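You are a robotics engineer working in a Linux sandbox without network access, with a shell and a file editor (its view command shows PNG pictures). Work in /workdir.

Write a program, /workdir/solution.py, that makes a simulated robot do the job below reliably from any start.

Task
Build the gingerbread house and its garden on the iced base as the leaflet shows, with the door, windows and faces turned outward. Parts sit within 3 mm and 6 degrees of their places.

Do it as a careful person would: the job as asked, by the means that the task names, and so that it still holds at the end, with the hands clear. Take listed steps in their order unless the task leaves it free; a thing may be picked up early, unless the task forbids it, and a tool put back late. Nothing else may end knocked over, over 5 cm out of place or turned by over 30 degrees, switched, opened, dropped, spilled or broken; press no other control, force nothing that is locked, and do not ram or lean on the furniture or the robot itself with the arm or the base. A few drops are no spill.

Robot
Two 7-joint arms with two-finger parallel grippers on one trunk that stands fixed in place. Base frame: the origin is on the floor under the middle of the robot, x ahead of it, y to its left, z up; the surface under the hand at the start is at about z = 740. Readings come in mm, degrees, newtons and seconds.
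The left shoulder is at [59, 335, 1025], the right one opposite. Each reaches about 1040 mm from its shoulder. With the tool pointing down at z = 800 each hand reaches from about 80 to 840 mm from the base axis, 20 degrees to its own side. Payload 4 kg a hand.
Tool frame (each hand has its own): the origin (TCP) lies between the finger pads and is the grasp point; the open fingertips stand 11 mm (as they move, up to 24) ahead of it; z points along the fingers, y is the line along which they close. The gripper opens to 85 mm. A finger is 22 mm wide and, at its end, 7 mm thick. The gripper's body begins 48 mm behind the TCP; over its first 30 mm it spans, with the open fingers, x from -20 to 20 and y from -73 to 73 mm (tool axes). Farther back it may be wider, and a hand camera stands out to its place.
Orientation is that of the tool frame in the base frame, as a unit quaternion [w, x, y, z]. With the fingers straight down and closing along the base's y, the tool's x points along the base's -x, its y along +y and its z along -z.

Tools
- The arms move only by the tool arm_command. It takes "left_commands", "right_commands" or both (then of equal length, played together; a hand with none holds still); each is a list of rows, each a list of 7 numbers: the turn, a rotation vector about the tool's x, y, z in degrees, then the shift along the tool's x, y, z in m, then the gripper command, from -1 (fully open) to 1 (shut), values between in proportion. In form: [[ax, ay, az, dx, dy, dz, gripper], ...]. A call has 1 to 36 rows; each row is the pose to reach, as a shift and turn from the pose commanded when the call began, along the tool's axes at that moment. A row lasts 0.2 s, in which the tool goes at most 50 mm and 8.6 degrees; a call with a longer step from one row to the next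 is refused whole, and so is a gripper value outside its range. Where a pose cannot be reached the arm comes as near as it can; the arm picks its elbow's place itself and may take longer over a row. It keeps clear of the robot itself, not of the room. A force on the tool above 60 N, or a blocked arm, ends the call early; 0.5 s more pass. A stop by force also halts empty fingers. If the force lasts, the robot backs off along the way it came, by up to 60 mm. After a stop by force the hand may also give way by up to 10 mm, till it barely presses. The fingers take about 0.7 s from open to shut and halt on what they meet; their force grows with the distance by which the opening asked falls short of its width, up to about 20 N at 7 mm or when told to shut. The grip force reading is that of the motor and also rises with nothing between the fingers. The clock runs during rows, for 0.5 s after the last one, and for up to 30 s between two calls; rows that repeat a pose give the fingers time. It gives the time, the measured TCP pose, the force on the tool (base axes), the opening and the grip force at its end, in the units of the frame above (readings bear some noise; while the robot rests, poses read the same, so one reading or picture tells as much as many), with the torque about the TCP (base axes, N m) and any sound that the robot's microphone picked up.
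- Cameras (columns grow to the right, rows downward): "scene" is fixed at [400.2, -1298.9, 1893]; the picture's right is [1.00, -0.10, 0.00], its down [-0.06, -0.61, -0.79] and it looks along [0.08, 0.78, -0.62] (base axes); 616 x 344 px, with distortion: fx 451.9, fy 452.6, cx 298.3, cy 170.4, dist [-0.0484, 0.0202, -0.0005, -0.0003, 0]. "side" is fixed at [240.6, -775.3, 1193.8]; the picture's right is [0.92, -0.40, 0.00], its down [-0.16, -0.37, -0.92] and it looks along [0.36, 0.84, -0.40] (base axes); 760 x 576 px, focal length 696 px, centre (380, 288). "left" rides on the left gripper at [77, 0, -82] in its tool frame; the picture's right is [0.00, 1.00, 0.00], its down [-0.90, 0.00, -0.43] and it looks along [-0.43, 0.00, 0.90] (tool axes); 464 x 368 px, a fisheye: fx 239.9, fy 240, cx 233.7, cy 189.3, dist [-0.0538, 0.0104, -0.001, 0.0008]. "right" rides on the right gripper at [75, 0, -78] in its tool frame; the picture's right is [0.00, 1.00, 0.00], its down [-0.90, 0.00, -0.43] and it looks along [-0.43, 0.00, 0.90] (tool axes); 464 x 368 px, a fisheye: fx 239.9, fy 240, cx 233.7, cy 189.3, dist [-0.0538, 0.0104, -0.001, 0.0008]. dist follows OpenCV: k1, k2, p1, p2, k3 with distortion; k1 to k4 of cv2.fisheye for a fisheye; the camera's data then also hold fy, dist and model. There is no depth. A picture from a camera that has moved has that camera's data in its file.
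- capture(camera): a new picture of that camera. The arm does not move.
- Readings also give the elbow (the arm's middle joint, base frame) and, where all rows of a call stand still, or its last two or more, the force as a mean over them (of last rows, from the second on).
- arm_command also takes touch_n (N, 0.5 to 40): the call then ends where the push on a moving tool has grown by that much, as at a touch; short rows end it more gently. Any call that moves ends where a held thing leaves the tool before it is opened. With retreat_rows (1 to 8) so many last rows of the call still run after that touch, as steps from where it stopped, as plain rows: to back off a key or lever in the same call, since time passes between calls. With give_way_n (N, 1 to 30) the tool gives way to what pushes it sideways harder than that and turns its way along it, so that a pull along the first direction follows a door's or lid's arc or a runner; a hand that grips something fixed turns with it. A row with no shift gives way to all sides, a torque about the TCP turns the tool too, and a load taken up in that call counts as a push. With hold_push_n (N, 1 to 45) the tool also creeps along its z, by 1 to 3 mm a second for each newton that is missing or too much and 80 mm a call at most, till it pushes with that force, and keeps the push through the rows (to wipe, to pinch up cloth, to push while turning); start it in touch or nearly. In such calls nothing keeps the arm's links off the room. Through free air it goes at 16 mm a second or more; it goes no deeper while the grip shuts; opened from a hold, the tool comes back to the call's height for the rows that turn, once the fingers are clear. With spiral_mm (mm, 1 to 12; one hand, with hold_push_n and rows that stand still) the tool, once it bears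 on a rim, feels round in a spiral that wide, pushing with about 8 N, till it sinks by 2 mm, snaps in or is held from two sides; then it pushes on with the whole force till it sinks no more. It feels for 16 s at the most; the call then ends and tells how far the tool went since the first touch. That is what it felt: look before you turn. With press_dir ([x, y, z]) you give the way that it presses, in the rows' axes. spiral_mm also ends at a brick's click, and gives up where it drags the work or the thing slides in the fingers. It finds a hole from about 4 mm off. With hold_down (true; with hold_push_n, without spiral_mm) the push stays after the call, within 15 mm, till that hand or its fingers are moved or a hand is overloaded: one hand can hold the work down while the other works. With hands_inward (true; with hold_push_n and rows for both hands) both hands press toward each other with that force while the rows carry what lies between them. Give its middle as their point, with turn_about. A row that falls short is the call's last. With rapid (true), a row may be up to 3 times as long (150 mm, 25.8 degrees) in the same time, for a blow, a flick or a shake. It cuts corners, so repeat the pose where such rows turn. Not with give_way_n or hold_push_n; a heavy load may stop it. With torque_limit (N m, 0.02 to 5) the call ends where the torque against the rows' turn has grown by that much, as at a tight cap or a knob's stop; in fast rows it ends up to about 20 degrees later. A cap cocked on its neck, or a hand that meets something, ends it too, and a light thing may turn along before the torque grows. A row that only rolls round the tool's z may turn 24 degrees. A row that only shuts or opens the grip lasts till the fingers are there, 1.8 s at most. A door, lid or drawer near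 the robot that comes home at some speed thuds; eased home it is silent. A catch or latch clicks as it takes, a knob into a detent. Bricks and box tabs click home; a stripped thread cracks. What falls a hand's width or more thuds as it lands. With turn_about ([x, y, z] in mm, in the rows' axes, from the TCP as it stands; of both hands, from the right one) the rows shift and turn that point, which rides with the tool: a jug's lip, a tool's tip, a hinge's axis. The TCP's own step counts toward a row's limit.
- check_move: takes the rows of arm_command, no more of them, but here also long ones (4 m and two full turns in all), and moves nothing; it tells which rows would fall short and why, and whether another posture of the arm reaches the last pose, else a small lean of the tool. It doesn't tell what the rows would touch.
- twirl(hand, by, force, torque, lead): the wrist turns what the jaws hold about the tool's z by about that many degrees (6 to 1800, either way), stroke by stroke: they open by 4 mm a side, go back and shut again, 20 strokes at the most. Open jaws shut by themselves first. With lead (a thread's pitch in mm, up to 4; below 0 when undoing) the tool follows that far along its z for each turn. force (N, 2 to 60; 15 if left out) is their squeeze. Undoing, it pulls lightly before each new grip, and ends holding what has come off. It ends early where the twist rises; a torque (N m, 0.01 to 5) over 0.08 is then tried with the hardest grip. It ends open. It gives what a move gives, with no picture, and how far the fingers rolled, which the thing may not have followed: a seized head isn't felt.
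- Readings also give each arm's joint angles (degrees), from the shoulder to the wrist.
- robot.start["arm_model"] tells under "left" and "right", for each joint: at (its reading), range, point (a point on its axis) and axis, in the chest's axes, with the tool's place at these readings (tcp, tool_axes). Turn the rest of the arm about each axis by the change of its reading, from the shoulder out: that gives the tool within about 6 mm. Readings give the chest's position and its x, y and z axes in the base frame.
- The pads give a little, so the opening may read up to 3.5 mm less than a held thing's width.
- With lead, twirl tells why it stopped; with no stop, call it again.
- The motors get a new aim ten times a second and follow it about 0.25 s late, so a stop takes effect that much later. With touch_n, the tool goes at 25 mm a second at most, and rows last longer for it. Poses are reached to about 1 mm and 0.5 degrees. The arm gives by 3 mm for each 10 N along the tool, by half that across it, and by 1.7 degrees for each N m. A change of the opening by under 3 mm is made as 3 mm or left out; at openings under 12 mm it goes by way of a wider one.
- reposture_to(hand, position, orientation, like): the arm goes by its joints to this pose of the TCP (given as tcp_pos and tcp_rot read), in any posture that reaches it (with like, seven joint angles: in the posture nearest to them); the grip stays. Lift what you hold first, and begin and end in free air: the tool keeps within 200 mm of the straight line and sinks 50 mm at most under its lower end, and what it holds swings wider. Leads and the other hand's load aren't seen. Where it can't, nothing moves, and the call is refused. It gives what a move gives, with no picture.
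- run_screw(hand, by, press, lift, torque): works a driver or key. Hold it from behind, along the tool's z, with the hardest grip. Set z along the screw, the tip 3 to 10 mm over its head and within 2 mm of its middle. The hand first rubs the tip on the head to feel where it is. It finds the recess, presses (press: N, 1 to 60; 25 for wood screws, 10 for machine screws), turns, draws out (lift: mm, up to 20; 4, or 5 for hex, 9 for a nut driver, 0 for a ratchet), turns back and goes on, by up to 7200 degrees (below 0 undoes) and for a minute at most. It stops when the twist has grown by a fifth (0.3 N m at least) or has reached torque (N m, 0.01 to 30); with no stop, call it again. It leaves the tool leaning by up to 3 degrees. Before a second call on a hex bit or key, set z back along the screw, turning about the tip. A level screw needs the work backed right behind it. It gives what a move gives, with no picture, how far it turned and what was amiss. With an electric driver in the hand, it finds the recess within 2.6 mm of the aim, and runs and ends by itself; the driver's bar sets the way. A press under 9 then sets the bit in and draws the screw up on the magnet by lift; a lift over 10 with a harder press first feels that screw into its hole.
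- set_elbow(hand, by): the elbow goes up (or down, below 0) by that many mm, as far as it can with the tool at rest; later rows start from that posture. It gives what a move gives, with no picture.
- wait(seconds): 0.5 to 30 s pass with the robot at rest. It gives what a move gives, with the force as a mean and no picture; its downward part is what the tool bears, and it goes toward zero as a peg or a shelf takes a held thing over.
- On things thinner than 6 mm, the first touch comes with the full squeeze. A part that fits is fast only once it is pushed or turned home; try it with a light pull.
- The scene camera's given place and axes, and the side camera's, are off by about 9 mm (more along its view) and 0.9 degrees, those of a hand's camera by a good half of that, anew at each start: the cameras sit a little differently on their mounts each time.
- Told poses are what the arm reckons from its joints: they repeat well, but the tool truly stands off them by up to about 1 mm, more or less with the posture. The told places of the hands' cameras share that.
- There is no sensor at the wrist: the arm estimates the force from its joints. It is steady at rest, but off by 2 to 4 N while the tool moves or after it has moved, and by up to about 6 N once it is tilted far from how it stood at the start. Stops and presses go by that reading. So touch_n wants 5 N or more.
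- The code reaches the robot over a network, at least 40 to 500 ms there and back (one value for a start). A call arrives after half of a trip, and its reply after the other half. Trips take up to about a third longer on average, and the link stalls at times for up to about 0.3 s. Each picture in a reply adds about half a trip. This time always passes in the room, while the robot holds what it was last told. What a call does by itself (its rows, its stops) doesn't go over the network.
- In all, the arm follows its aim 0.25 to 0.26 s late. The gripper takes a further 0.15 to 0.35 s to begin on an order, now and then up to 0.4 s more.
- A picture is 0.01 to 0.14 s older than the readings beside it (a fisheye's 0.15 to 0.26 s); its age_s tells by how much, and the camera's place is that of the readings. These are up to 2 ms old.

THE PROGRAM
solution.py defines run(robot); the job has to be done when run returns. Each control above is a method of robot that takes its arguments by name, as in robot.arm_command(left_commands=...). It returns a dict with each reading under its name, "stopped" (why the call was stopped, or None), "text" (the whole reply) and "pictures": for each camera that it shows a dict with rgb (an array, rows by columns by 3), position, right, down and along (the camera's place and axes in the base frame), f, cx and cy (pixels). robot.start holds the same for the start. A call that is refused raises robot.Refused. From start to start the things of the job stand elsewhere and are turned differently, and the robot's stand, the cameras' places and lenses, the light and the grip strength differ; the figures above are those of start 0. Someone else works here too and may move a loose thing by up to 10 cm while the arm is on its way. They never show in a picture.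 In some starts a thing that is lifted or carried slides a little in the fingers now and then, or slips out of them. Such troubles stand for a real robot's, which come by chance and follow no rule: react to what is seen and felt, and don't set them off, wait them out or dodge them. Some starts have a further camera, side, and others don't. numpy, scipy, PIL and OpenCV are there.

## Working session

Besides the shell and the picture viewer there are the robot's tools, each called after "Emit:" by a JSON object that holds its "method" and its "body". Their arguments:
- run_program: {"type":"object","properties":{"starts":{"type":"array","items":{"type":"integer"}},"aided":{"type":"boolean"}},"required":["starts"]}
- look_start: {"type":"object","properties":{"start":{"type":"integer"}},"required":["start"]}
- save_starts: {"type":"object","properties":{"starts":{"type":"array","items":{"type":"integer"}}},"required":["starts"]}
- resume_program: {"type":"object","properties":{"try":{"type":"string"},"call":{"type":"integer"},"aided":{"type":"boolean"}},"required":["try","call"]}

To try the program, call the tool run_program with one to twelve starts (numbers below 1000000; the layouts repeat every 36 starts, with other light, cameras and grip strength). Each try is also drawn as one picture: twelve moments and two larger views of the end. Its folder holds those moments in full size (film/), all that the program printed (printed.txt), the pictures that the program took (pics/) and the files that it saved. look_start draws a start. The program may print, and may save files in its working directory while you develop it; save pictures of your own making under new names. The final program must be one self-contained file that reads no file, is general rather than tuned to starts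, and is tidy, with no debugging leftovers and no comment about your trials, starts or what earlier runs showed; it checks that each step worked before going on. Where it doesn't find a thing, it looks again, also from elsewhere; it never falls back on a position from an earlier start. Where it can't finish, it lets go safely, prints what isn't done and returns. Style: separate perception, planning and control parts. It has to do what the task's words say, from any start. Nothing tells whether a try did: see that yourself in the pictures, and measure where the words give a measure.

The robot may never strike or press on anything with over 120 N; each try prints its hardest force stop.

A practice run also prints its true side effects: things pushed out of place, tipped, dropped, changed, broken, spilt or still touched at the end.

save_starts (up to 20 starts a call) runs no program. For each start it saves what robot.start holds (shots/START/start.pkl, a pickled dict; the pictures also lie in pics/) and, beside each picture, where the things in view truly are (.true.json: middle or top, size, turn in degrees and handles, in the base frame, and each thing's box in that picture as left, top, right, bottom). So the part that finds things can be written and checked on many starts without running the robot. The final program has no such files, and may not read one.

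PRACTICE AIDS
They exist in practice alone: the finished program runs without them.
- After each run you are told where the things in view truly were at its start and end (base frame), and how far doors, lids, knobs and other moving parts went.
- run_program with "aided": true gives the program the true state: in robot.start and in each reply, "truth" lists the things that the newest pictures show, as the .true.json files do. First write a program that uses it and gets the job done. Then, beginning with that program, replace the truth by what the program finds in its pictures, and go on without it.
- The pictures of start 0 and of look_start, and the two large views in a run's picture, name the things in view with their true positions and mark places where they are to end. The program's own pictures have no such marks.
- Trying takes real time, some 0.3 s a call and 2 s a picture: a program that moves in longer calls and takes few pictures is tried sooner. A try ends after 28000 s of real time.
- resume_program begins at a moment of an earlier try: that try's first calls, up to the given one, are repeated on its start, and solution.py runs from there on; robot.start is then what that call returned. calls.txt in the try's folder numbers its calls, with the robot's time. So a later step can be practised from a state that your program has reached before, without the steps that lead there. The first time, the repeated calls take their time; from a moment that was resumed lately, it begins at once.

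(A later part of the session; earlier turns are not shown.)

```bash
cd /workdir; cat src/5_control.py src/6_job.py
```

```text
# =====================================================================================
# Control
# =====================================================================================

TOUCH = 7.0     # N


class Setback(Trouble):
    """A step did not work, but may at another try."""


class Dropped(Setback):
    def __init__(self, message, part):
        super().__init__(message)
        self.part = part


class Arm:
    """One arm with its gripper and camera. Poses are true ones, that is, corrected by the calibration."""

    def __init__(self, robot, side, readings):
        self.robot, self.side, self.readings = robot, side, readings
        self.sign = 1 if side == "left" else -1
        chest = make_pose(np.transpose(readings["chest axes"]), readings["chest position"])
        self.calibration = Calibration(readings["arm_model"][side], chest)
        self.aim, self.asked, self.load, self.other = self.told, 85.0, None, None

    def read(self, name):
        return self.readings["%s_%s" % (self.side, name)]

    @property
    def told(self):
        return make_pose(Rotation.from_quat(np.roll(self.read("tcp_rot"), -1)).as_matrix(), self.read("tcp_pos"))

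    @property
    def pose(self):
        return self.calibration.bend(self.calibration.joint_axes(self.read("joint angles"))) @ self.told

    @property
    def opening(self):
        return self.read("gripper_width")

    @property
    def hand(self):
        return Thing("hand", hand_model(round(self.opening)), self.pose)

    @property
    def twist(self):
        angle = twist(self.side, self.told)
        return angle + 360 * round((self.sign * self.read("joint angles")[6] - angle) / 360)

    def send(self, steps, **options):
        """One call with these steps from the pose last commanded. Gives why it was stopped, if it was."""
        rows = [[*map(float, step[3:]), *map(float, step[:3] / 1000), 1 - 2 * self.asked / 85] for step in steps]
        self.readings.update(self.robot.arm_command(**{self.side + "_commands": rows}, **options))
        stopped = self.readings["stopped"]
        self.aim = self.told if stopped else self.aim @ from_step(steps[-1])
        if self.load and self.read("finger_force") < 0.4:
            part = self.unload(None)
            raise Dropped("the %s slipped out of the hand" % part.name, part)
        return stopped

    def unload(self, support):
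        part, self.load = self.load, None
        part.put(part.pose, support)
        return part

    def follow(self, poses, stride=42.0, **options):
        """Moves through poses, by at most 'stride' in a row. Gives why it was stopped, if it was."""
        back = self.told @ inverse(self.pose)
        path = even_steps([self.aim] + [back @ pose for pose in poses], stride, 7.8)
        path.append(path[-1])
        while path:
            steps = (to_step(inverse(self.aim) @ pose) for pose in path[:36])
            steps = list(itertools.takewhile(lambda step: norm(step[3:]) < 165, steps))
            path = path[len(steps):]
            if self.send(steps, **options):
                return self.readings["stopped"]
        # The commanded pose is not told; it is tracked, and drawn toward the measured one.
        miss = to_step(inverse(self.aim) @ self.told)
        self.aim = self.aim @ from_step(miss * (1.0 if norm(miss) > 4 else 0.3))
        return None

    def shift(self, shifts, stride, **options):
        """Moves by shifts from where the tool is. It is not turned, so it keeps its direction exactly."""
        start = make_pose((self.pose @ inverse(self.told) @ self.aim)[:3, :3], self.pose[:3, 3])
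        return self.follow([shifted(start, shift) for shift in shifts], stride, **options)

    def travel(self, pose, scene, opening=None):
        """Goes to a pose on a way that clears the things of the scene."""
        self.asked = self.asked if opening is None else opening
        for _ in range(2):
            cloud = np.r_[scene.cloud(without=[self.load]), apply(self.other.pose, self.other.hand.model.cloud)]
            stopped = self.follow(route(self.side, self.pose, self.twist, pose, max(self.opening, self.asked), self.load, cloud))
            if stopped:
                raise Setback("the %s arm was stopped: %s" % (self.side, stopped))
            if max(gap(self.pose, pose)) < 3:
                return
        raise Setback("the %s arm falls short" % self.side)

    def grip(self, opening):
        self.asked = opening
        self.send([np.zeros(6)] * 2)

    def grasp(self, hold):
        """Closes the fingers gently; where they stop short, again from wide open. Tells whether they hold something."""
        for attempt in range(5):
            self.grip(hold.squeezed - 0.07 * attempt)
            if self.read("finger_force") > 1.7:
                return True
            self.grip(hold.wide)
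        return False

    def look(self):
        picture = self.robot.capture(camera=self.side)["pictures"][self.side]
        fingers = solids_of([self.hand])[:len(finger_boxes(0))]
        return View(picture, self.calibration, self.read("joint angles"), fingers + solids_of([self.other.hand]))


# =====================================================================================
# The job
# =====================================================================================

NOWHERE = frame(x=-5000)
NUDGES = [(0, 0), (0, 0), (1.8, 0), (-1.8, 0), (0, 1.4), (0, -1.4)]
CALIBRATION_VIEWS = [(160, 130), (70, 65), (130, 0), (70, -65), (110, -130)]
LOOKOUTS = [(500, 210), (680, 100), (420, 400), (680, 380), (380, 60)]


class Builder:
    def __init__(self, robot):
        readings = dict(robot.start)
        self.arms = {side: Arm(robot, side, readings) for side in SHOULDERS}
        self.arms["left"].other, self.arms["right"].other = self.arms["right"], self.arms["left"]
        self.scene, self.steps, self.filled, self.origin = Scene(), leaflet_steps(), {}, None
        self.base = self.scene.add(Thing("base", BASE, NOWHERE))
        for name, contents in RACK_CONTENTS.items():
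            rack = self.scene.add(Thing(name, RACK, NOWHERE))
            for entry in contents:
                self.scene.add(Thing(*entry, rack))
        for name, model in (("first roof", ROOF), ("second roof", ROOF), ("leaflet", LEAFLET)):
            self.scene.add(Thing(name, model, NOWHERE))
        self.stick = self.scene.add(Thing("peppermint stick", STICK, NOWHERE))

    # ---- Looking

    def use(self, side):
        """Gives one arm, with the other out of its way."""
        self.park(self.arms[side].other)
        return self.arms[side]

    def park(self, arm):
        spot = np.array([280.0, 540.0 * arm.sign, 1090.0])
        if norm(arm.pose[:3, 3] - spot) > 30:
            arm.travel(tool_pose(arm.side, spot, -UP, np.clip(arm.twist, -140, 140)), self.scene)

    def look_at(self, side, target, distance, twist_angle=None, tilt=(0.0, 0.0, 0.0)):
        arm = self.use(side)
        twist_angle = np.clip(arm.twist, -140, 140) if twist_angle is None else twist_angle
        arm.travel(gaze(side, target, distance, twist_angle, tilt), self.scene, None if arm.load else 85.0)
        return arm.look()

    def look_around(self, near):
        """Pictures of the whole table, one by one, beginning near a point."""
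        spots = [np.array([x, y * sign, TABLE_Z]) for x, y in LOOKOUTS for sign in (1, -1)]
        for spot in sorted(spots, key=lambda spot: norm(spot - near)):
            yield self.look_at("left" if spot[1] > 0 else "right", spot, 260)

    def search(self, thing):
        """Finds a thing that lies on the table."""
        for view in self.look_around(thing.pose[:3, 3]):
            if self.spot_stick([view]) if thing is self.stick else locate(self.scene, [view], thing):
                return
        raise Trouble("the %s was not found" % thing.name)

    def spot_stick(self, views):
        pose = find_stick(self.scene, views)
        if pose is not None:
            same_way = pose[:3, 0] @ self.stick.pose[:3, 0] > 0
            self.stick.put(pose if same_way else along_line(pose[:3, 3], -pose[:3, 0]), None)
        return pose is not None

    def survey(self):
        """Finds all things from high above, then works out the errors of arms and cameras at the base."""
        for _ in range(3):
            for arm in self.arms.values():
                arm.calibration.values = np.zeros(13)
                arm.travel(tool_pose(arm.side, np.array([500.0, 210.0 * arm.sign, 1160.0]), -UP, 145.0 * arm.sign), self.scene)
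            overviews = [arm.look() for arm in self.arms.values()]
            things = [thing for thing in self.scene if thing.model in FOOTPRINTS]
            for thing in [thing for thing in things if not locate(self.scene, overviews, thing)]:
                self.search(thing)
            views = [self.look_at(side, self.base.pose[:3, 3], distance, angle * self.arms[side].sign, 0.25 * direction(90 + 144 * k))
                     for side in ("right", "left") for k, (distance, angle) in enumerate(CALIBRATION_VIEWS)]
            scores = calibrate(views + overviews, self.scene, False)
            if slant(self.base.pose) < 0.8:
                scores = calibrate(views + overviews, self.scene, True)
            if min(scores[:len(views)]) > 0.5:
                for thing in things[1:]:
                    locate(self.scene, overviews, thing)
                self.spot_stick(views + overviews)
                return
        raise Trouble("the base could not be measured")

    def anchor_base(self):
        """Measures the base anew after it has moved."""
        self.search(self.base)
        side = min(self.arms, key=lambda side: self.arms[side].load is not None)
        views = [self.look_at(side, self.base.pose[:3, 3], 190, angle) for angle in (-70, 70)]
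        if not confirm(self.scene, views, self.base):
            raise Setback("the base does not keep still")

    def sight(self, view, part):
        """Refits a part that is to be picked up. Tells whether it was seen."""
        if part is self.stick:
            return self.spot_stick([view])
        support = part.parent or part
        if support is not self.base and not confirm(self.scene, [view], support):
            return False
        if part.parent:
            fit = self.scene.fit([view], part, IN_SLOT, (12, 6, 3, 2))
            part.correct(fit.change)
            return fit.score > 0.3
        return True

    # ---- Handling

    def pick(self, pick):
        """Takes a part and lifts it clear."""
        arm, part, hold = self.use(pick.side), pick.part, pick.hold
        tip = np.array([0.0, 0.0, fingertip(hold.wide)])

        def above(rise):
            tool = pick.tool(pick.lean, rise)
            return within_reach(arm.side, tool, apply(tool, tip))

        expected = part.pose
        arm.travel(above(55), self.scene, pick.opening(pick.lean))
        if not self.sight(arm.look(), part):
            self.search(part.parent or part)
            raise Setback("the %s was not in its place" % part.name)
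        if max(gap(expected, part.pose)) > 12:
            raise Setback("the %s has moved" % part.name)
        if pick.opening(pick.lean) > arm.asked + 3:
            arm.grip(pick.opening(pick.lean))
        arm.follow([above(40)], 15)
        if arm.follow([above(rise) for rise in (25, 15, 0)], 3.5, touch_n=TOUCH):
            arm.follow([above(rise) for rise in (15, 25, 55)], 10)
            raise Setback("the hand touched something at the %s" % part.name)
        if arm.asked > hold.wide + 3:
            arm.grip(hold.wide)
        if not arm.grasp(hold):
            arm.follow([above(rise) for rise in (15, 25, 55)], 10)
            raise Setback("the hand missed the %s" % part.name)
        error = to_step(inverse(arm.pose) @ pick.tool(pick.lean)) * (1, 0, 1, 0, 1, 0)
        self.origin = part.parent, part.local
        part.parent, part.local, arm.load = arm, from_step(error) @ inverse(hold.tool), part
        arm.shift([part.pose[:3, 2] * (TAB_DEPTH + 3)], 6)

    def seat(self, plan, support):
        """Where the held part is let go."""
        goal = (support.pose if support else np.eye(4)) @ plan.goal
        guides = [(self.scene[name].pose, self.base.pose @ pose) for name, pose in map(self.filled.get, plan.place.guides)]
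        return guided(goal, plan.pick.part.model, guides) @ plan.place.release

    def watch(self, plan, support, hovering):
        """Measures the held part and what it goes into, with the hand's own camera. False if the base is not there."""
        arm, part = self.arms[plan.pick.side], plan.pick.part
        view = arm.look()
        if support is self.base and not register(self.scene, view):
            return False
        for name in plan.place.guides * hovering:
            self.sight(view, self.scene[self.filled[name][0]])
        if plan.pick.hold.by_faces:
            if hovering:
                part.correct(self.scene.fit([view], part, SIDEWAYS, (6, 3, 2), arm.pose @ frame(z=12)).change)
            shifts, rises = (np.arange(-8, 8.1, 0.5), (-8, -4, 0)) if hovering else ([0], range(0, 40, 2))
            measure_edge_on(self.scene, view, part, arm.pose, shifts, rises)
        else:
            measure(self.scene, view, part, IN_HAND, arm.pose @ frame(z=12))
        return True

    def put(self, plan, support):
        """Brings the held part to its place and lets go once it is in."""
        arm, part, place = self.arms[plan.pick.side], plan.pick.part, plan.place

        def tool(goal, rise):
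            return goal @ frame(z=rise) @ inverse(part.local)

        for nudge in NUDGES:
            hover = tool(self.seat(plan, support), place.depth + HOVER)
            if max(gap(arm.pose, hover)) > 6:
                self.use(arm.side).travel(hover, self.scene)
            if not self.watch(plan, support, True):
                self.anchor_base()
                continue
            goal = self.seat(plan, support) @ frame(*nudge)
            arm.follow([tool(goal, place.depth + HOVER), tool(goal, place.depth + 3)], 5)
            arm.shift([apply(goal, (0, 0, rise)) - part.pose[:3, 3] for rise in (place.entry + 2, 0)], 2.5, touch_n=TOUCH)
            if self.watch(plan, support, False) and (inverse(goal) @ part.pose)[2, 3] < 5.5:
                return self.let_go(plan, support)
            arm.shift([goal[:3, 2] * (place.depth + HOVER - (inverse(goal) @ part.pose)[2, 3])], 5)
        raise Setback("the %s does not go in" % part.name)

    def let_go(self, plan, support):
        arm = self.arms[plan.pick.side]
        if plan.place.snug:
            arm.shift([arm.load.pose[:3, 0] * plan.place.snug], 1)
        away = arm.unload(support).pose[:3, 2]
        arm.grip(plan.pick.hold.loose)
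        back = shifted(arm.pose, away * 50)
        arm.follow([shifted(arm.pose, away * 25), within_reach(arm.side, back, back[:3, 3])], 10)

    def carry(self, plan, support):
        """Takes a part to a place, or back to where it was if that fails."""
        arm, part = self.arms[plan.pick.side], plan.pick.part
        self.pick(plan.pick)
        try:
            self.put(plan, support)
        except Trouble:
            if arm.load:
                origin, local = self.origin
                self.put(Plan(plan.pick, Place("old place", part.model, [local]), local), origin)
            raise

    def check(self, plan):
        """Tells whether a part that was let go sits in its place; None if it cannot be seen."""
        arm, part = self.arms[plan.pick.side], plan.pick.part
        verdict, goal = None, plan.goal @ frame(*part.model.middle)
        for pose in itertools.islice(viewpoints(self.scene, arm.side, arm.twist, part), 3):
            arm.travel(pose, self.scene, 85.0)
            view = arm.look()
            if register(self.scene, view) and measure(self.scene, view, part, LET_GO):
                error = to_step(inverse(goal) @ part.local @ frame(*part.model.middle))
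                verdict = norm(error[:2]) < 4 and -4 < error[2] < 2.5 and norm(error[3:]) < 6
                if verdict:
                    break
        return verdict

    def slide_base(self, shift):
        """Draws the empty base over the table with one finger in a slot."""
        cost, side, tool = drag_tools(self.scene, shift)
        if cost == np.inf:
            raise Trouble("the base is out of reach")
        arm = self.use(side)
        arm.travel(shifted(self.base.pose @ tool, UP * 30), self.scene, 85.0)
        for nudge in (0, 1.8, -1.8) * register(self.scene, arm.look()):
            pose = self.base.pose @ frame(y=nudge) @ tool
            arm.follow([shifted(pose, UP * 10)], 6)
            if not arm.follow([pose], 2.5, touch_n=TOUCH):
                arm.shift([shift + unit(shift) * 2], 8)
                arm.shift([-unit(shift), UP * 30], 5)
                break
        self.survey()

    # ---- The steps

    def make_room(self):
        """Moves the stick out of the way, and the base to where all its places are within reach."""
        for _ in range(6):
            try:
                if not in_work_area(self.stick.pose[:3, 3]):
                    self.search(self.stick)
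                shift = base_shift(self.scene, self.steps)
                if min(stick_margins(self.scene, shift)) < STICK_ROOM:
                    spot = parking_place(self.scene, shift)
                    plan = pair_up(plans_for(self.scene, self.stick, [spot], np.eye(4)), np.eye(4))[0][1]
                    if plan:
                        self.carry(plan, None)
                    elif stick_margins(self.scene, shift)[2] < 30:
                        self.slide_base(freeing_shift(self.scene))
                        continue
                if not shift.any():
                    return
                self.slide_base(shift)
            except Setback as setback:
                print(setback)

    def fill(self, places):
        """Fills the places of one step."""
        setbacks = 0
        while places := [place for place in places if place.name not in self.filled]:
            used = [name for name, _ in self.filled.values()]
            plans = step_plans(self.scene, [t for t in self.scene if t.model is places[0].model and t.name not in used], places, self.base.pose)
            plan = pair_up(plans, self.base.pose)[0][1] or pair_up(plans, self.base.pose, 1.035)[0][1]
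            if plan is None:
                raise Trouble("the %s is out of reach" % places[0].name)
            try:
                self.carry(plan, self.base)
                verdict = self.check(plan)
                if verdict is False and setbacks < 2:
                    raise Setback("the %s does not sit in its place" % plan.place.name)
                if not verdict:
                    print("The %s could not be confirmed in its place." % plan.place.name)
                self.filled[plan.place.name] = plan.pick.part.name, plan.goal
            except Setback as setback:
                print(setback)
                if (setbacks := setbacks + 1) > 5:
                    raise

    def build(self):
        try:
            self.survey()
            self.make_room()
            for places in self.steps:
                self.fill(places)
        except Trouble as trouble:
            missing = [place.name for places in self.steps for place in places if place.name not in self.filled]
            print("Stopped: %s. Not done: %s." % (trouble, ", ".join(missing)))
        for arm in self.arms.values():
            self.park(arm)


def run(robot):
    Builder(robot).build()
```

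```bash
cd /workdir; cat src/3_perception.py
```

```text
# =====================================================================================
# Perception
# =====================================================================================

WORK_AREA = ((200.0, 960.0), (-660.0, 660.0))

# How far a thing may be from where it is thought to be, along and about its axes
FLAT = (6, 6, 0.02, 0.01, 0.01, 1.5)
STEADY = (0.12, 0.12, 0.01, 0.01, 0.01, 0.03)
IN_SLOT = (0.7, 0.7, 0.2, 4, 0.2, 0.6)
IN_HAND = (4, 1.5, 4, 0.5, 4, 0.5)
SIDEWAYS = (0.01, 2, 0.01, 0.4, 0.01, 0.3)
LET_GO = (2, 2, 2, 3, 2, 2)

# How things look from above: size, colours, colours beside them, headings to try, further turns that look alike
FOOTPRINTS = {BASE: (BASE_SIZE, WHITE, GREY | TAN, range(0, 180, 5), (0, 180)),
              RACK: (RACK_SIZE, TAN, PALE, range(0, 180, 5), (0, 90, 180, 270)),
              ROOF: (ROOF_SIZE, BROWN | RED, GREY, range(0, 180, 5), (0, 180)),
              LEAFLET: (LEAFLET_FOOT, WHITE, GREY, range(-120, -55, 5), (0,))}


def in_work_area(point):
    return all(low < value < high for value, (low, high) in zip(point, WORK_AREA))


def classify(rgb, table_colour):
    """The colour class of every pixel, judged against the colour of the table."""
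    level = np.log((rgb + 3) / (table_colour + 3))
    warm, yellow, light = level[..., 0] - level[..., 1], level[..., 1] - level[..., 2], level[..., 1]
    rules = [((warm < -0.18) & (yellow > 0.1), GREEN),
             ((warm > 0.13) & (yellow < 0.4 * warm) & (level[..., 0] > -1.0), RED),
             ((warm > 0.37) | ((warm > 0.27) & (light < -0.9)), BROWN),
             (light < -0.85, DARK),
             ((warm > 0.13) & (yellow > 0.2), TAN),
             (light > 0.22, WHITE)]
    return np.select(*zip(*rules), GREY).astype(np.uint8)


class Calibration:
    """How one arm's joints and its camera stand off from what the robot tells."""

    SIGMA = np.r_[[5.0] * 3, [0.6] * 3, [0.1] * 7]

    def __init__(self, arm_model, chest):
        self.model, self.chest = arm_model, chest
        self.values = np.zeros(13)
        self.table_colour = None

    def joint_axes(self, angles):
        """A point on each joint's axis and its direction, in the base frame."""
        pose, points, axes = self.chest, [], []
        for point, axis, at, angle in zip(self.model["point"], self.model["axis"], self.model["at"], angles):
            points.append(apply(pose, point))
            axes.append(pose[:3, :3] @ unit(axis))
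            pose = turned(pose, axes[-1] * (angle - at), points[-1])
        return np.array(points), np.array(axes)

    def bend(self, joints):
        """The motion that takes a told pose of the hand to the true one."""
        points, axes = joints
        turns = self.values[6:, None] * axes
        return from_step(np.r_[np.cross(points, np.radians(turns)).sum(0), turns.sum(0)])


class View:
    """One picture of a hand's camera, with the solids of the hands that may stand in it."""

    def __init__(self, picture, calibration, angles, hands):
        self.calibration, self.joints = calibration, calibration.joint_axes(angles)
        axes = Rotation.from_matrix(np.array([picture[k] for k in ("right", "down", "along")]).T)
        self.told = make_pose(axes.as_matrix(), picture["position"])
        self.focal = np.array([picture["f"], picture.get("fy", picture["f"])])
        self.centre = np.array([picture["cx"], picture["cy"]])
        self.distortion = np.array(picture["dist"][:4], float)
        self.rgb, self.hands = np.asarray(picture["rgb"], np.float32), hands
        self.update()
        if calibration.table_colour is None:
            calibration.table_colour = self.table_colour()
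        self.labels = classify(cv2.GaussianBlur(self.rgb, (3, 3), 0.6), calibration.table_colour)

    def update(self, correction=np.eye(4)):
        """Takes up the arm's newest calibration."""
        self.pose = correction @ self.calibration.bend(self.joints) @ self.told @ from_step(self.calibration.values[:6])
        self.eye = self.pose[:3, 3]

    def project(self, points):
        local = (points - self.eye) @ self.pose[:3, :3]
        radius = np.hypot(local[..., 0], local[..., 1]) + 1e-9
        angle = np.arctan2(radius, local[..., 2])
        bent = angle * np.polyval(np.r_[self.distortion[::-1], 1], angle ** 2)
        return local[..., :2] * (bent / radius)[..., None] * self.focal + self.centre

    def rays(self, pixels):
        flat = (pixels - self.centre) / self.focal
        bent = angle = norm(flat, axis=-1, keepdims=True) + 1e-9
        for _ in range(6):
            angle = bent / np.polyval(np.r_[self.distortion[::-1], 1], angle ** 2)
        return np.concatenate([flat / bent * np.sin(angle), np.cos(angle)], -1) @ self.pose[:3, :3].T

    def at_height(self, pixels, z):
        rays = self.rays(pixels)
        return self.eye + rays * ((z - self.eye[2]) / rays[..., 2])[..., None]

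    def shows(self, pixels, margin=5):
        size = np.array(self.rgb.shape[1::-1])
        inside = (pixels > margin).all(-1) & (pixels < size - 1 - margin).all(-1)
        return inside & (norm(pixels - self.centre, axis=-1) < self.focal[0] * 0.98 - margin)

    def sample(self, image, pixels, mode=cv2.INTER_NEAREST):
        pixels = np.clip(pixels, -1e3, 1e4).astype(np.float32)
        return cv2.remap(image, pixels[..., 0], pixels[..., 1], mode)

    def labels_at(self, points):
        """The colour class in which a grid of points appears; 0 outside the picture."""
        pixels = self.project(points)
        return self.sample(self.labels, pixels) * self.shows(pixels)

    def table_colour(self):
        pixels = self.project(plan_grid(((280, 700), (-450, 450)), 8, TABLE_Z))
        colours = self.sample(self.rgb, pixels)[self.shows(pixels)]
        colours = colours[(np.ptp(colours, axis=1) < 0.2 * colours.max(1)) & (colours.min(1) > 70)]
        return np.median(colours[colours[:, 1] <= np.percentile(colours[:, 1], 70)], axis=0)

    def first_hits(self, things, rays):
        return first_hits(solids_of(things) + self.hands, self.eye, rays)

    def visible(self, features, things):
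        """Those of the features that this picture should show clearly."""
        point, tangent, _, first, second = features.vectors.transpose(1, 0, 2)
        sight = unit(self.eye - point)
        facing = np.where(features.codes[:, 0] == OUTLINE, dot(first, sight) * dot(second, sight) < 0, dot(first, sight) > 0.3)
        keep = facing & (np.abs(dot(tangent, sight)) < 0.97) & self.shows(self.project(point))
        features, sight = features[keep], sight[keep]
        point, tangent, outward, first, _ = features.vectors.transpose(1, 0, 2)
        outline = features.codes[:, 0] == OUTLINE
        across = unit(np.cross(tangent, sight))
        across *= np.sign(dot(across, outward))[:, None]
        features.vectors[outline, 2] = across[outline]
        pixel_size = norm(self.eye - point, axis=1, keepdims=True) / self.focal[0]
        probes = point + np.where(outline[:, None], 2.5 * pixel_size * across, 0.5 * first)
        entry, behind = self.first_hits(things, probes - self.eye)
        return features[(entry > 0.998) & ~(outline & (behind > 0) & (behind & ~features.codes[:, 2] > 0))]

    def match(self, features, radius):
        """Looks across each feature for its change of colour.

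        Gives which were found, how many pixels off, and how that offset grows with a shift and a
        turn (about the origin of the base frame) of the feature.
        """
        point, tangent, outward = features.vectors.transpose(1, 0, 2)[:3]
        pixel = self.project(point)
        slopes = np.stack([self.project(point + 0.1 * axis) - pixel for axis in np.eye(3)], -1) / 0.1
        normal = unit(np.einsum("nij,nj->ni", slopes, tangent))[:, ::-1] * [1, -1]
        normal *= np.sign(dot(normal, np.einsum("nij,nj->ni", slopes, outward)))[:, None]
        gradient = np.einsum("ni,nij->nj", normal, slopes)
        offsets = np.arange(-radius - 5, radius + 5.1, 0.5)
        line = pixel[:, None] + normal[:, None] * offsets[:, None]
        colours, labels = self.sample(self.rgb, line, cv2.INTER_LINEAR), self.sample(self.labels, line)
        near = np.exp(-(offsets[10:-10] / radius) ** 2)
        found, offset = find_edges(colours, labels, features.codes, near)
        lines = features.codes[:, 0] == LINE
        found[lines], offset[lines] = find_lines(colours[lines], labels[lines], features.codes[lines], near)
        return found, offset / 2 + offsets[0], np.c_[gradient, np.radians(np.cross(point, gradient))]


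def window(profiles, shift):
    """The searched part of profiles that have ten spare samples at each end, moved by some samples."""
    return profiles[:, 10 + shift:profiles.shape[1] - 10 + shift]


def around(profiles, best, reach):
    return profiles[np.arange(len(best))[:, None], best[:, None] + np.arange(-reach, reach + 1)]


def find_edges(colours, labels, codes, weight):
    """In each profile, the step from the inside colours to the outside colours, to a fraction of a sample."""
    inside, outside = labels & codes[:, 1:2] > 0, labels & codes[:, 2:3] > 0
    fits = (sum(window(inside, -k) * 1 for k in range(2, 7)) >= 2) & (sum(window(outside, k) * 1 for k in range(2, 7)) >= 3)
    strength = fits * norm(window(colours, 2) - window(colours, -2), axis=2) * weight
    best = strength.argmax(1) + 10
    part = around(colours, best, 5)
    start, step = part[:, :2].mean(1), part[:, -2:].mean(1) - part[:, :2].mean(1)
    share = np.clip(dot(part - start[:, None], step[:, None]) / (dot(step, step)[:, None] + 1), 0, 1)
    return (strength.max(1) > 4) & (norm(step, axis=1) > 15), best + 5.5 - share.sum(1)


def find_lines(colours, labels, codes, weight):
    """In each profile, the middle of a light line on the outside colours."""
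    blue, outside = colours[..., 2], labels & codes[:, 2:3] > 0
    fits = np.all([sum(window(outside, s * k) * 1 for k in range(5, 11)) >= 2 for s in (-1, 1)], axis=0)
    strength = fits * (window(blue, 0) - np.maximum(window(blue, -8), window(blue, 8))) * weight
    best = strength.argmax(1) + 10
    part = around(blue, best, 8)
    part = np.maximum(part - (part.max(1) + part.min(1))[:, None] / 2, 0) + 1e-6
    return strength.max(1) > 10, best + part @ np.arange(-8, 9) / part.sum(1)


def plan_grid(area, spacing, z):
    x, y = np.meshgrid(*(np.arange(a, b, spacing) for a, b in area), indexing="ij")
    return np.stack([x, y, np.full(x.shape, z)], -1).astype(float)


def twist_map(pose):
    """Turns a step in the axes of a pose into a shift and a turn about the base frame's origin."""
    rotation, result = pose[:3, :3], np.zeros((6, 6))
    result[:3, :3] = result[3:, 3:] = rotation
    result[:3, 3:] = np.radians(np.cross(pose[:3, 3], rotation.T).T)
    return result


def solve_robustly(rows, offsets, sigma, so_far, scale):
    """The step that best explains the offsets, outliers aside, for unknowns with a known spread."""
    rows, known = rows * sigma, so_far / np.maximum(sigma, 1e-9)
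    step, weight = np.zeros(len(sigma)), np.ones(len(offsets))
    for width in (4 * scale, 2 * scale, scale, scale):
        weight = 1.5 / (1 + ((offsets - rows @ step) / width) ** 2)
        step = np.linalg.solve((rows.T * weight) @ rows + np.eye(len(sigma)), (rows.T * weight) @ offsets - known)
    return step * sigma


class Fit:
    """The motion that brings a model onto a picture, and the share of its features that then agree."""

    def __init__(self, change=np.eye(4), step=np.zeros(6), hits=0, count=0):
        self.change, self.step, self.hits, self.count = change, step, hits, count
        self.score = hits / max(count, 20)


class Scene:
    """What is known of the things on the table."""

    def __init__(self):
        self.things = {}

    def __getitem__(self, name):
        return self.things[name]

    def __iter__(self):
        return iter(self.things.values())

    def add(self, thing):
        self.things[thing.name] = thing
        return thing

    def copy(self):
        scene = Scene()
        for thing in self:
            scene.add(Thing(thing.name, thing.model, thing.pose)).put(thing.pose, scene.things.get(getattr(thing.parent, "name", None)))
        return scene

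    def family(self, thing):
        return [thing] + [other for other in self if other.parent is thing]

    def cloud(self, without=()):
        return np.vstack([np.zeros((0, 3))] + [apply(t.pose, t.model.cloud) for t in self if t not in without])

    def fit(self, views, thing, sigma, radii, about=None, start=np.eye(4), members=None):
        """Fits a thing with all that stands on it, without changing it.

        sigma is the expected error along and about the axes of the pose 'about'; radii are the
        search widths in pixels; start is a motion to try first.
        """
        local, sigma = thing.local, np.array(sigma, float)
        about = start @ (thing.pose if about is None else about)
        members = members or self.family(thing)
        things = list(dict.fromkeys(list(self) + members))
        total, change, seen = np.zeros(6), start, None
        for k, radius in enumerate(list(radii) + [2]):
            if seen is None or k == len(radii) - 1:
                thing.correct(change)
                features = sum((t.model.features.moved(t.pose) for t in members), Features())
                seen = [(view, view.visible(features, things).moved(inverse(change))) for view in views]
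                seen = [(view, chosen) for view, chosen in seen if len(chosen)]
                thing.local = local
                if not seen:
                    return Fit()
            found, offsets, rows = map(np.concatenate, zip(*(v.match(f.moved(change), radius) for v, f in seen)))
            if k == len(radii):
                return Fit(change, total, int((found & (np.abs(offsets) < 1.2)).sum()), len(found))
            total += solve_robustly(rows[found] @ twist_map(about), offsets[found], sigma, total, max(0.6, radius / 5))
            change = about @ from_step(total) @ inverse(about) @ start


def calibrate(views, scene, level):
    """Finds the errors of the arms and their cameras, and the base's pose, from pictures of its slots."""
    base = scene["base"]
    owners = list(dict.fromkeys(view.calibration for view in views))
    sigma = np.concatenate([[20.0, 20.0, 0.02, 0.01, 0.01, 5.0] if level else [20.0] * 3 + [5.0] * 3]
                           + [Calibration.SIGMA] * len(owners))
    origin = frame(*base.pose[:2, 3], TABLE_Z + BASE_SIZE[2], rz=heading(base.pose)) if level else base.pose
    total = np.zeros(6)
    # Each picture is matched on its own first, so that large errors cannot mislead the common fit.
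    guides = [scene.fit([view], base, (8, 8, 8, 1, 1, 2), (12, 6, 3)).change @ base.pose for view in views]
    for radius in (3, 3, 2, 2):
        base.put(origin @ from_step(total), None)
        all_rows, all_offsets, counts = [], [], []
        for view, guide in zip(views, guides or [base.pose] * len(views)):
            seen = view.visible(SLOTS.features.moved(guide), list(scene)[1:])
            found, offsets, rows = view.match(seen, radius) if len(seen) else (np.zeros(0, bool), np.zeros(0), np.zeros((0, 6)))
            rows, offsets = rows[found], offsets[found]
            offsets = offsets + rows @ to_step(guide @ inverse(base.pose))
            points, axes = view.joints
            column = 6 + 13 * owners.index(view.calibration)
            full = np.zeros((len(rows), len(sigma)))
            full[:, :6] = rows @ twist_map(origin)
            full[:, column:column + 6] = -rows @ twist_map(view.pose)
            full[:, column + 6:column + 13] = -rows @ np.c_[np.radians(np.cross(points, axes)), axes].T
            all_rows.append(full), all_offsets.append(offsets), counts.append(len(seen))
        so_far = np.concatenate([total] + [owner.values for owner in owners])
        step = solve_robustly(np.vstack(all_rows), np.concatenate(all_offsets), sigma, so_far, 5.0 if guides else 0.6)
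        total, guides = total + step[:6], None
        for k, owner in enumerate(owners):
            owner.values = owner.values + step[6 + 13 * k:19 + 13 * k]
        for view in views:
            view.update()
    base.put(origin @ from_step(total), None)
    return [float((np.abs(offsets) < 0.8).sum()) / max(count, 20) for offsets, count in zip(all_offsets, counts)]


def find_rectangles(view, size, wanted, unwanted, angles):
    """Poses of the likeliest level rectangles of a colour."""
    spacing = 4.0
    grid = plan_grid(WORK_AREA, spacing, TABLE_Z + size[2])
    labels = view.labels_at(grid)
    evidence = (labels & wanted > 0).astype(np.float32) - (labels & unwanted > 0)
    half = int(math.hypot(*size[:2]) / 2 / spacing) + 6
    x, y = np.mgrid[-half:half + 1, -half:half + 1] * spacing
    scores = []
    for angle in angles:
        c, s = direction(angle)[:2]
        beyond = np.maximum(np.abs(c * x + s * y) - size[0] / 2, np.abs(c * y - s * x) - size[1] / 2)
        inside, ring = beyond < 0, (beyond >= 0) & (beyond < 18)
        kernel = (inside / inside.sum() - 0.6 * ring / ring.sum()).astype(np.float32)
        scores.append(cv2.filter2D(evidence, -1, kernel, borderType=cv2.BORDER_CONSTANT))
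    best, turn, poses = np.max(scores, axis=0), np.argmax(scores, axis=0), []
    while len(poses) < 8 and best.max() > 0.45:
        cell = np.unravel_index(best.argmax(), best.shape)
        poses.append(frame(*grid[cell], rz=angles[turn[cell]]))
        best[norm(grid - grid[cell], axis=2) < max(min(size[:2]) * 0.9, 80)] = 0
    return poses


def locate(scene, views, thing):
    """Searches the pictures for a thing on the table, and moves it there. Tells whether it was found."""
    *footprint, turns = FOOTPRINTS[thing.model]
    others = scene.cloud(without=scene.family(thing))
    sigma = {BASE: (15, 15, 6, 3, 3, 5), LEAFLET: (15, 15, 0.1, 0.1, 0.1, 3)}.get(thing.model, (15, 15, 4, 0.7, 0.7, 5))
    fits = []
    for view in views:
        for pose in find_rectangles(view, *footprint):
            if (norm(others - pose[:3, 3], axis=1) > 30).all():
                starts = (on_table(thing.model, pose @ frame(rz=turn)) @ inverse(thing.pose) for turn in turns)
                fits += [scene.fit([view], thing, sigma, (10, 5, 3, 2), start=start) for start in starts]
    best = max(fits, key=lambda fit: fit.hits / (fit.count + 100), default=Fit())
    if best.hits >= 40 and best.score > 0.5:
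        thing.correct(best.change)
        return True
    return False


def confirm(scene, views, thing):
    """Refits a thing that lies on the table. Tells whether it is about where it was thought to be."""
    members = [member for member in scene.family(thing) if member.model not in (CANE, STICK)]
    fit = scene.fit(views, thing, FLAT, (10, 5, 3, 2), None, on_table(thing.model, thing.pose) @ inverse(thing.pose), members)
    if fit.score > 0.5:
        thing.correct(fit.change)
    return fit.score > 0.5


def register(scene, view):
    """Lines a picture up with the base's slots, or follows a base that has slid a little. False if it is not there."""
    base = scene["base"]
    tight, loose = (scene.fit([view], base, sigma, radii, members=[Thing("slots", SLOTS, np.eye(4), base)])
                    for sigma, radii in ((STEADY, (2, 2)), (FLAT, (12, 6, 3, 2))))
    if loose.score > 0.5 and loose.hits > 1.3 * tight.hits + 15:
        base.correct(loose.change)
        return True
    view.update(inverse(tight.change))
    return tight.count < 40 or tight.score > 0.3


def measure(scene, view, part, sigma, about=None):
    """Refits a part. Tells whether it was seen."""
    fit = scene.fit([view], part, sigma, (10, 6, 3, 2), about)
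    if fit.score > 0.4:
        part.correct(fit.change)
        if part.model is STICK:
            part.put(align_stick(view, part.pose), part.parent)
    return fit.score > 0.4


def measure_edge_on(scene, view, part, tool, shifts, rises):
    """Finds how a cookie has slid in its plane between the fingers, from where its brown ends in the picture."""
    fan = view.eye + np.array([(-math.sin(angle), 0, math.cos(angle)) for angle in np.arange(-0.3, 1.3, 0.002)]) @ tool[:3, :3].T * 140
    flat = apply(inverse(part.pose), fan) * (1, 0, 1)
    rays = apply(part.pose, np.r_[flat - (0, 1, 0), flat + (0, 1, 0)]) - view.eye
    labels, own = view.labels_at(view.eye + rays[None])[0], BROWN | GREEN
    behind, colours = view.first_hits([thing for thing in scene if thing is not part], rays)
    evidence = ((labels & own > 0) & (colours & own == 0)) * 1.0 - (labels & PALE > 0)

    def worth(slide):
        covered = first_hits(solids_of([part]), view.eye - part.pose[:3, :3] @ slide, rays)[0] < behind
        return evidence[covered].sum() - np.abs(slide) @ (1.5, 0, 1.5)

    best = max(itertools.product(shifts, [0], rises), key=worth)
    part.put(part.pose @ frame(*best), part.parent)


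def red_streaks(scene, view):
    """For each straight red streak that no known thing explains: its length and the pixels at its two ends."""
    red = cv2.morphologyEx(np.uint8(view.labels == RED), cv2.MORPH_CLOSE, np.ones((3, 3)))
    count, blobs = cv2.connectedComponents(red)
    things = [thing for thing in scene if thing.model not in (BASE, STICK)]
    for k in range(1, count):
        pixels = np.argwhere(blobs == k)[:, ::-1].astype(float)
        pixels = pixels[view.shows(pixels) & (view.rays(pixels)[:, 2] < -0.4)]
        if len(pixels) >= 20 and np.isfinite(view.first_hits(things, view.rays(pixels))[0]).mean() < 0.4:
            points = view.at_height(pixels, TABLE_Z + 10)
            middle = points.mean(0)
            axes = np.linalg.svd(points - middle, full_matrices=False)[2]
            along, across = axes[:2] @ (points - middle).T
            if across.std() < min(8.0, np.ptp(along) / 6) and in_work_area(middle):
                yield np.ptp(along), view.project(middle + np.outer([along.min(), along.max()], axes[0]))


def resting_heights(base, ends):
    """The heights of a stick's ends as it lies on the table, on the base or against its edge."""
    shares = np.linspace(0, 1, 51)
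    points = apply(inverse(base.pose), ends[0] + np.outer(shares, ends[1] - ends[0]))
    over = shares[(np.abs(points[:, :2]) < np.array(BASE_SIZE[:2]) / 2 - 3).all(1)]
    if len(over) < 3 or over.min() <= 0.5 <= over.max():
        rise = np.full(2, len(over) >= 3)
    else:
        rise = np.array([0, 1 / over.min()] if over.min() > 0.5 else [1 / (1 - over.max()), 0])
    return TABLE_Z + STICK_RADIUS + BASE_SIZE[2] * rise


def align_stick(view, pose):
    """The stick's pose, moved along itself to where its red ends sharply; its other end may fade to white."""
    shifts, half, eye = np.arange(-30, 30, 0.25), STICK_LENGTH / 2, apply(inverse(pose), view.eye)
    drop = np.zeros(len(shifts))
    for end, step, across in itertools.product((-1, 1), (-3, -2, -1, 1, 2, 3), range(-6, 7, 2)):
        outline = half + STICK_RADIUS * abs(eye[0] - end * half) / norm(eye[1:])
        line = np.outer(shifts + end * (outline + step), (1, 0, 0)) + (0, across, 0)
        red, green, blue = view.sample(view.rgb, view.project(apply(pose, line))[None], cv2.INTER_LINEAR)[0].T
        drop -= np.sign(step) * np.maximum(red - green - 2 * np.abs(green - blue), 0)
    return pose @ frame(shifts[drop.argmax()])


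def stick_axis(pose, share=1.0, count=15):
    return apply(pose, np.outer(np.linspace(-share, share, count), (STICK_LENGTH / 2, 0, 0)))


def shows_stick(view, pose):
    return (view.labels_at(stick_axis(pose, 0.9)[None]) == RED).mean() > 0.4


def find_stick(scene, views):
    """The pose of the stick from the nearest picture that shows all of it lying, or None."""
    found, things = [], [thing for thing in scene if thing.model not in (BASE, STICK)]
    for view in views:
        for length, pixels in red_streaks(scene, view):
            if 0.62 < length / STICK_LENGTH < 1.25:
                ends = view.at_height(pixels, TABLE_Z + 13)
                for _ in range(3):
                    ends = view.at_height(view.project(ends), resting_heights(scene["base"], ends))
                    pose = align_stick(view, along_line(ends.mean(0), ends[1] - ends[0]))
                    ends = stick_axis(pose, count=2)
                axis = stick_axis(pose, 1.06)
                if view.shows(view.project(axis)).all() and (view.first_hits(things, axis - view.eye)[0] > 1).all():
                    found.append((norm(view.eye - pose[:3, 3]), pose))
    return min(found, key=lambda entry: entry[0], default=(0, None))[1]
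```

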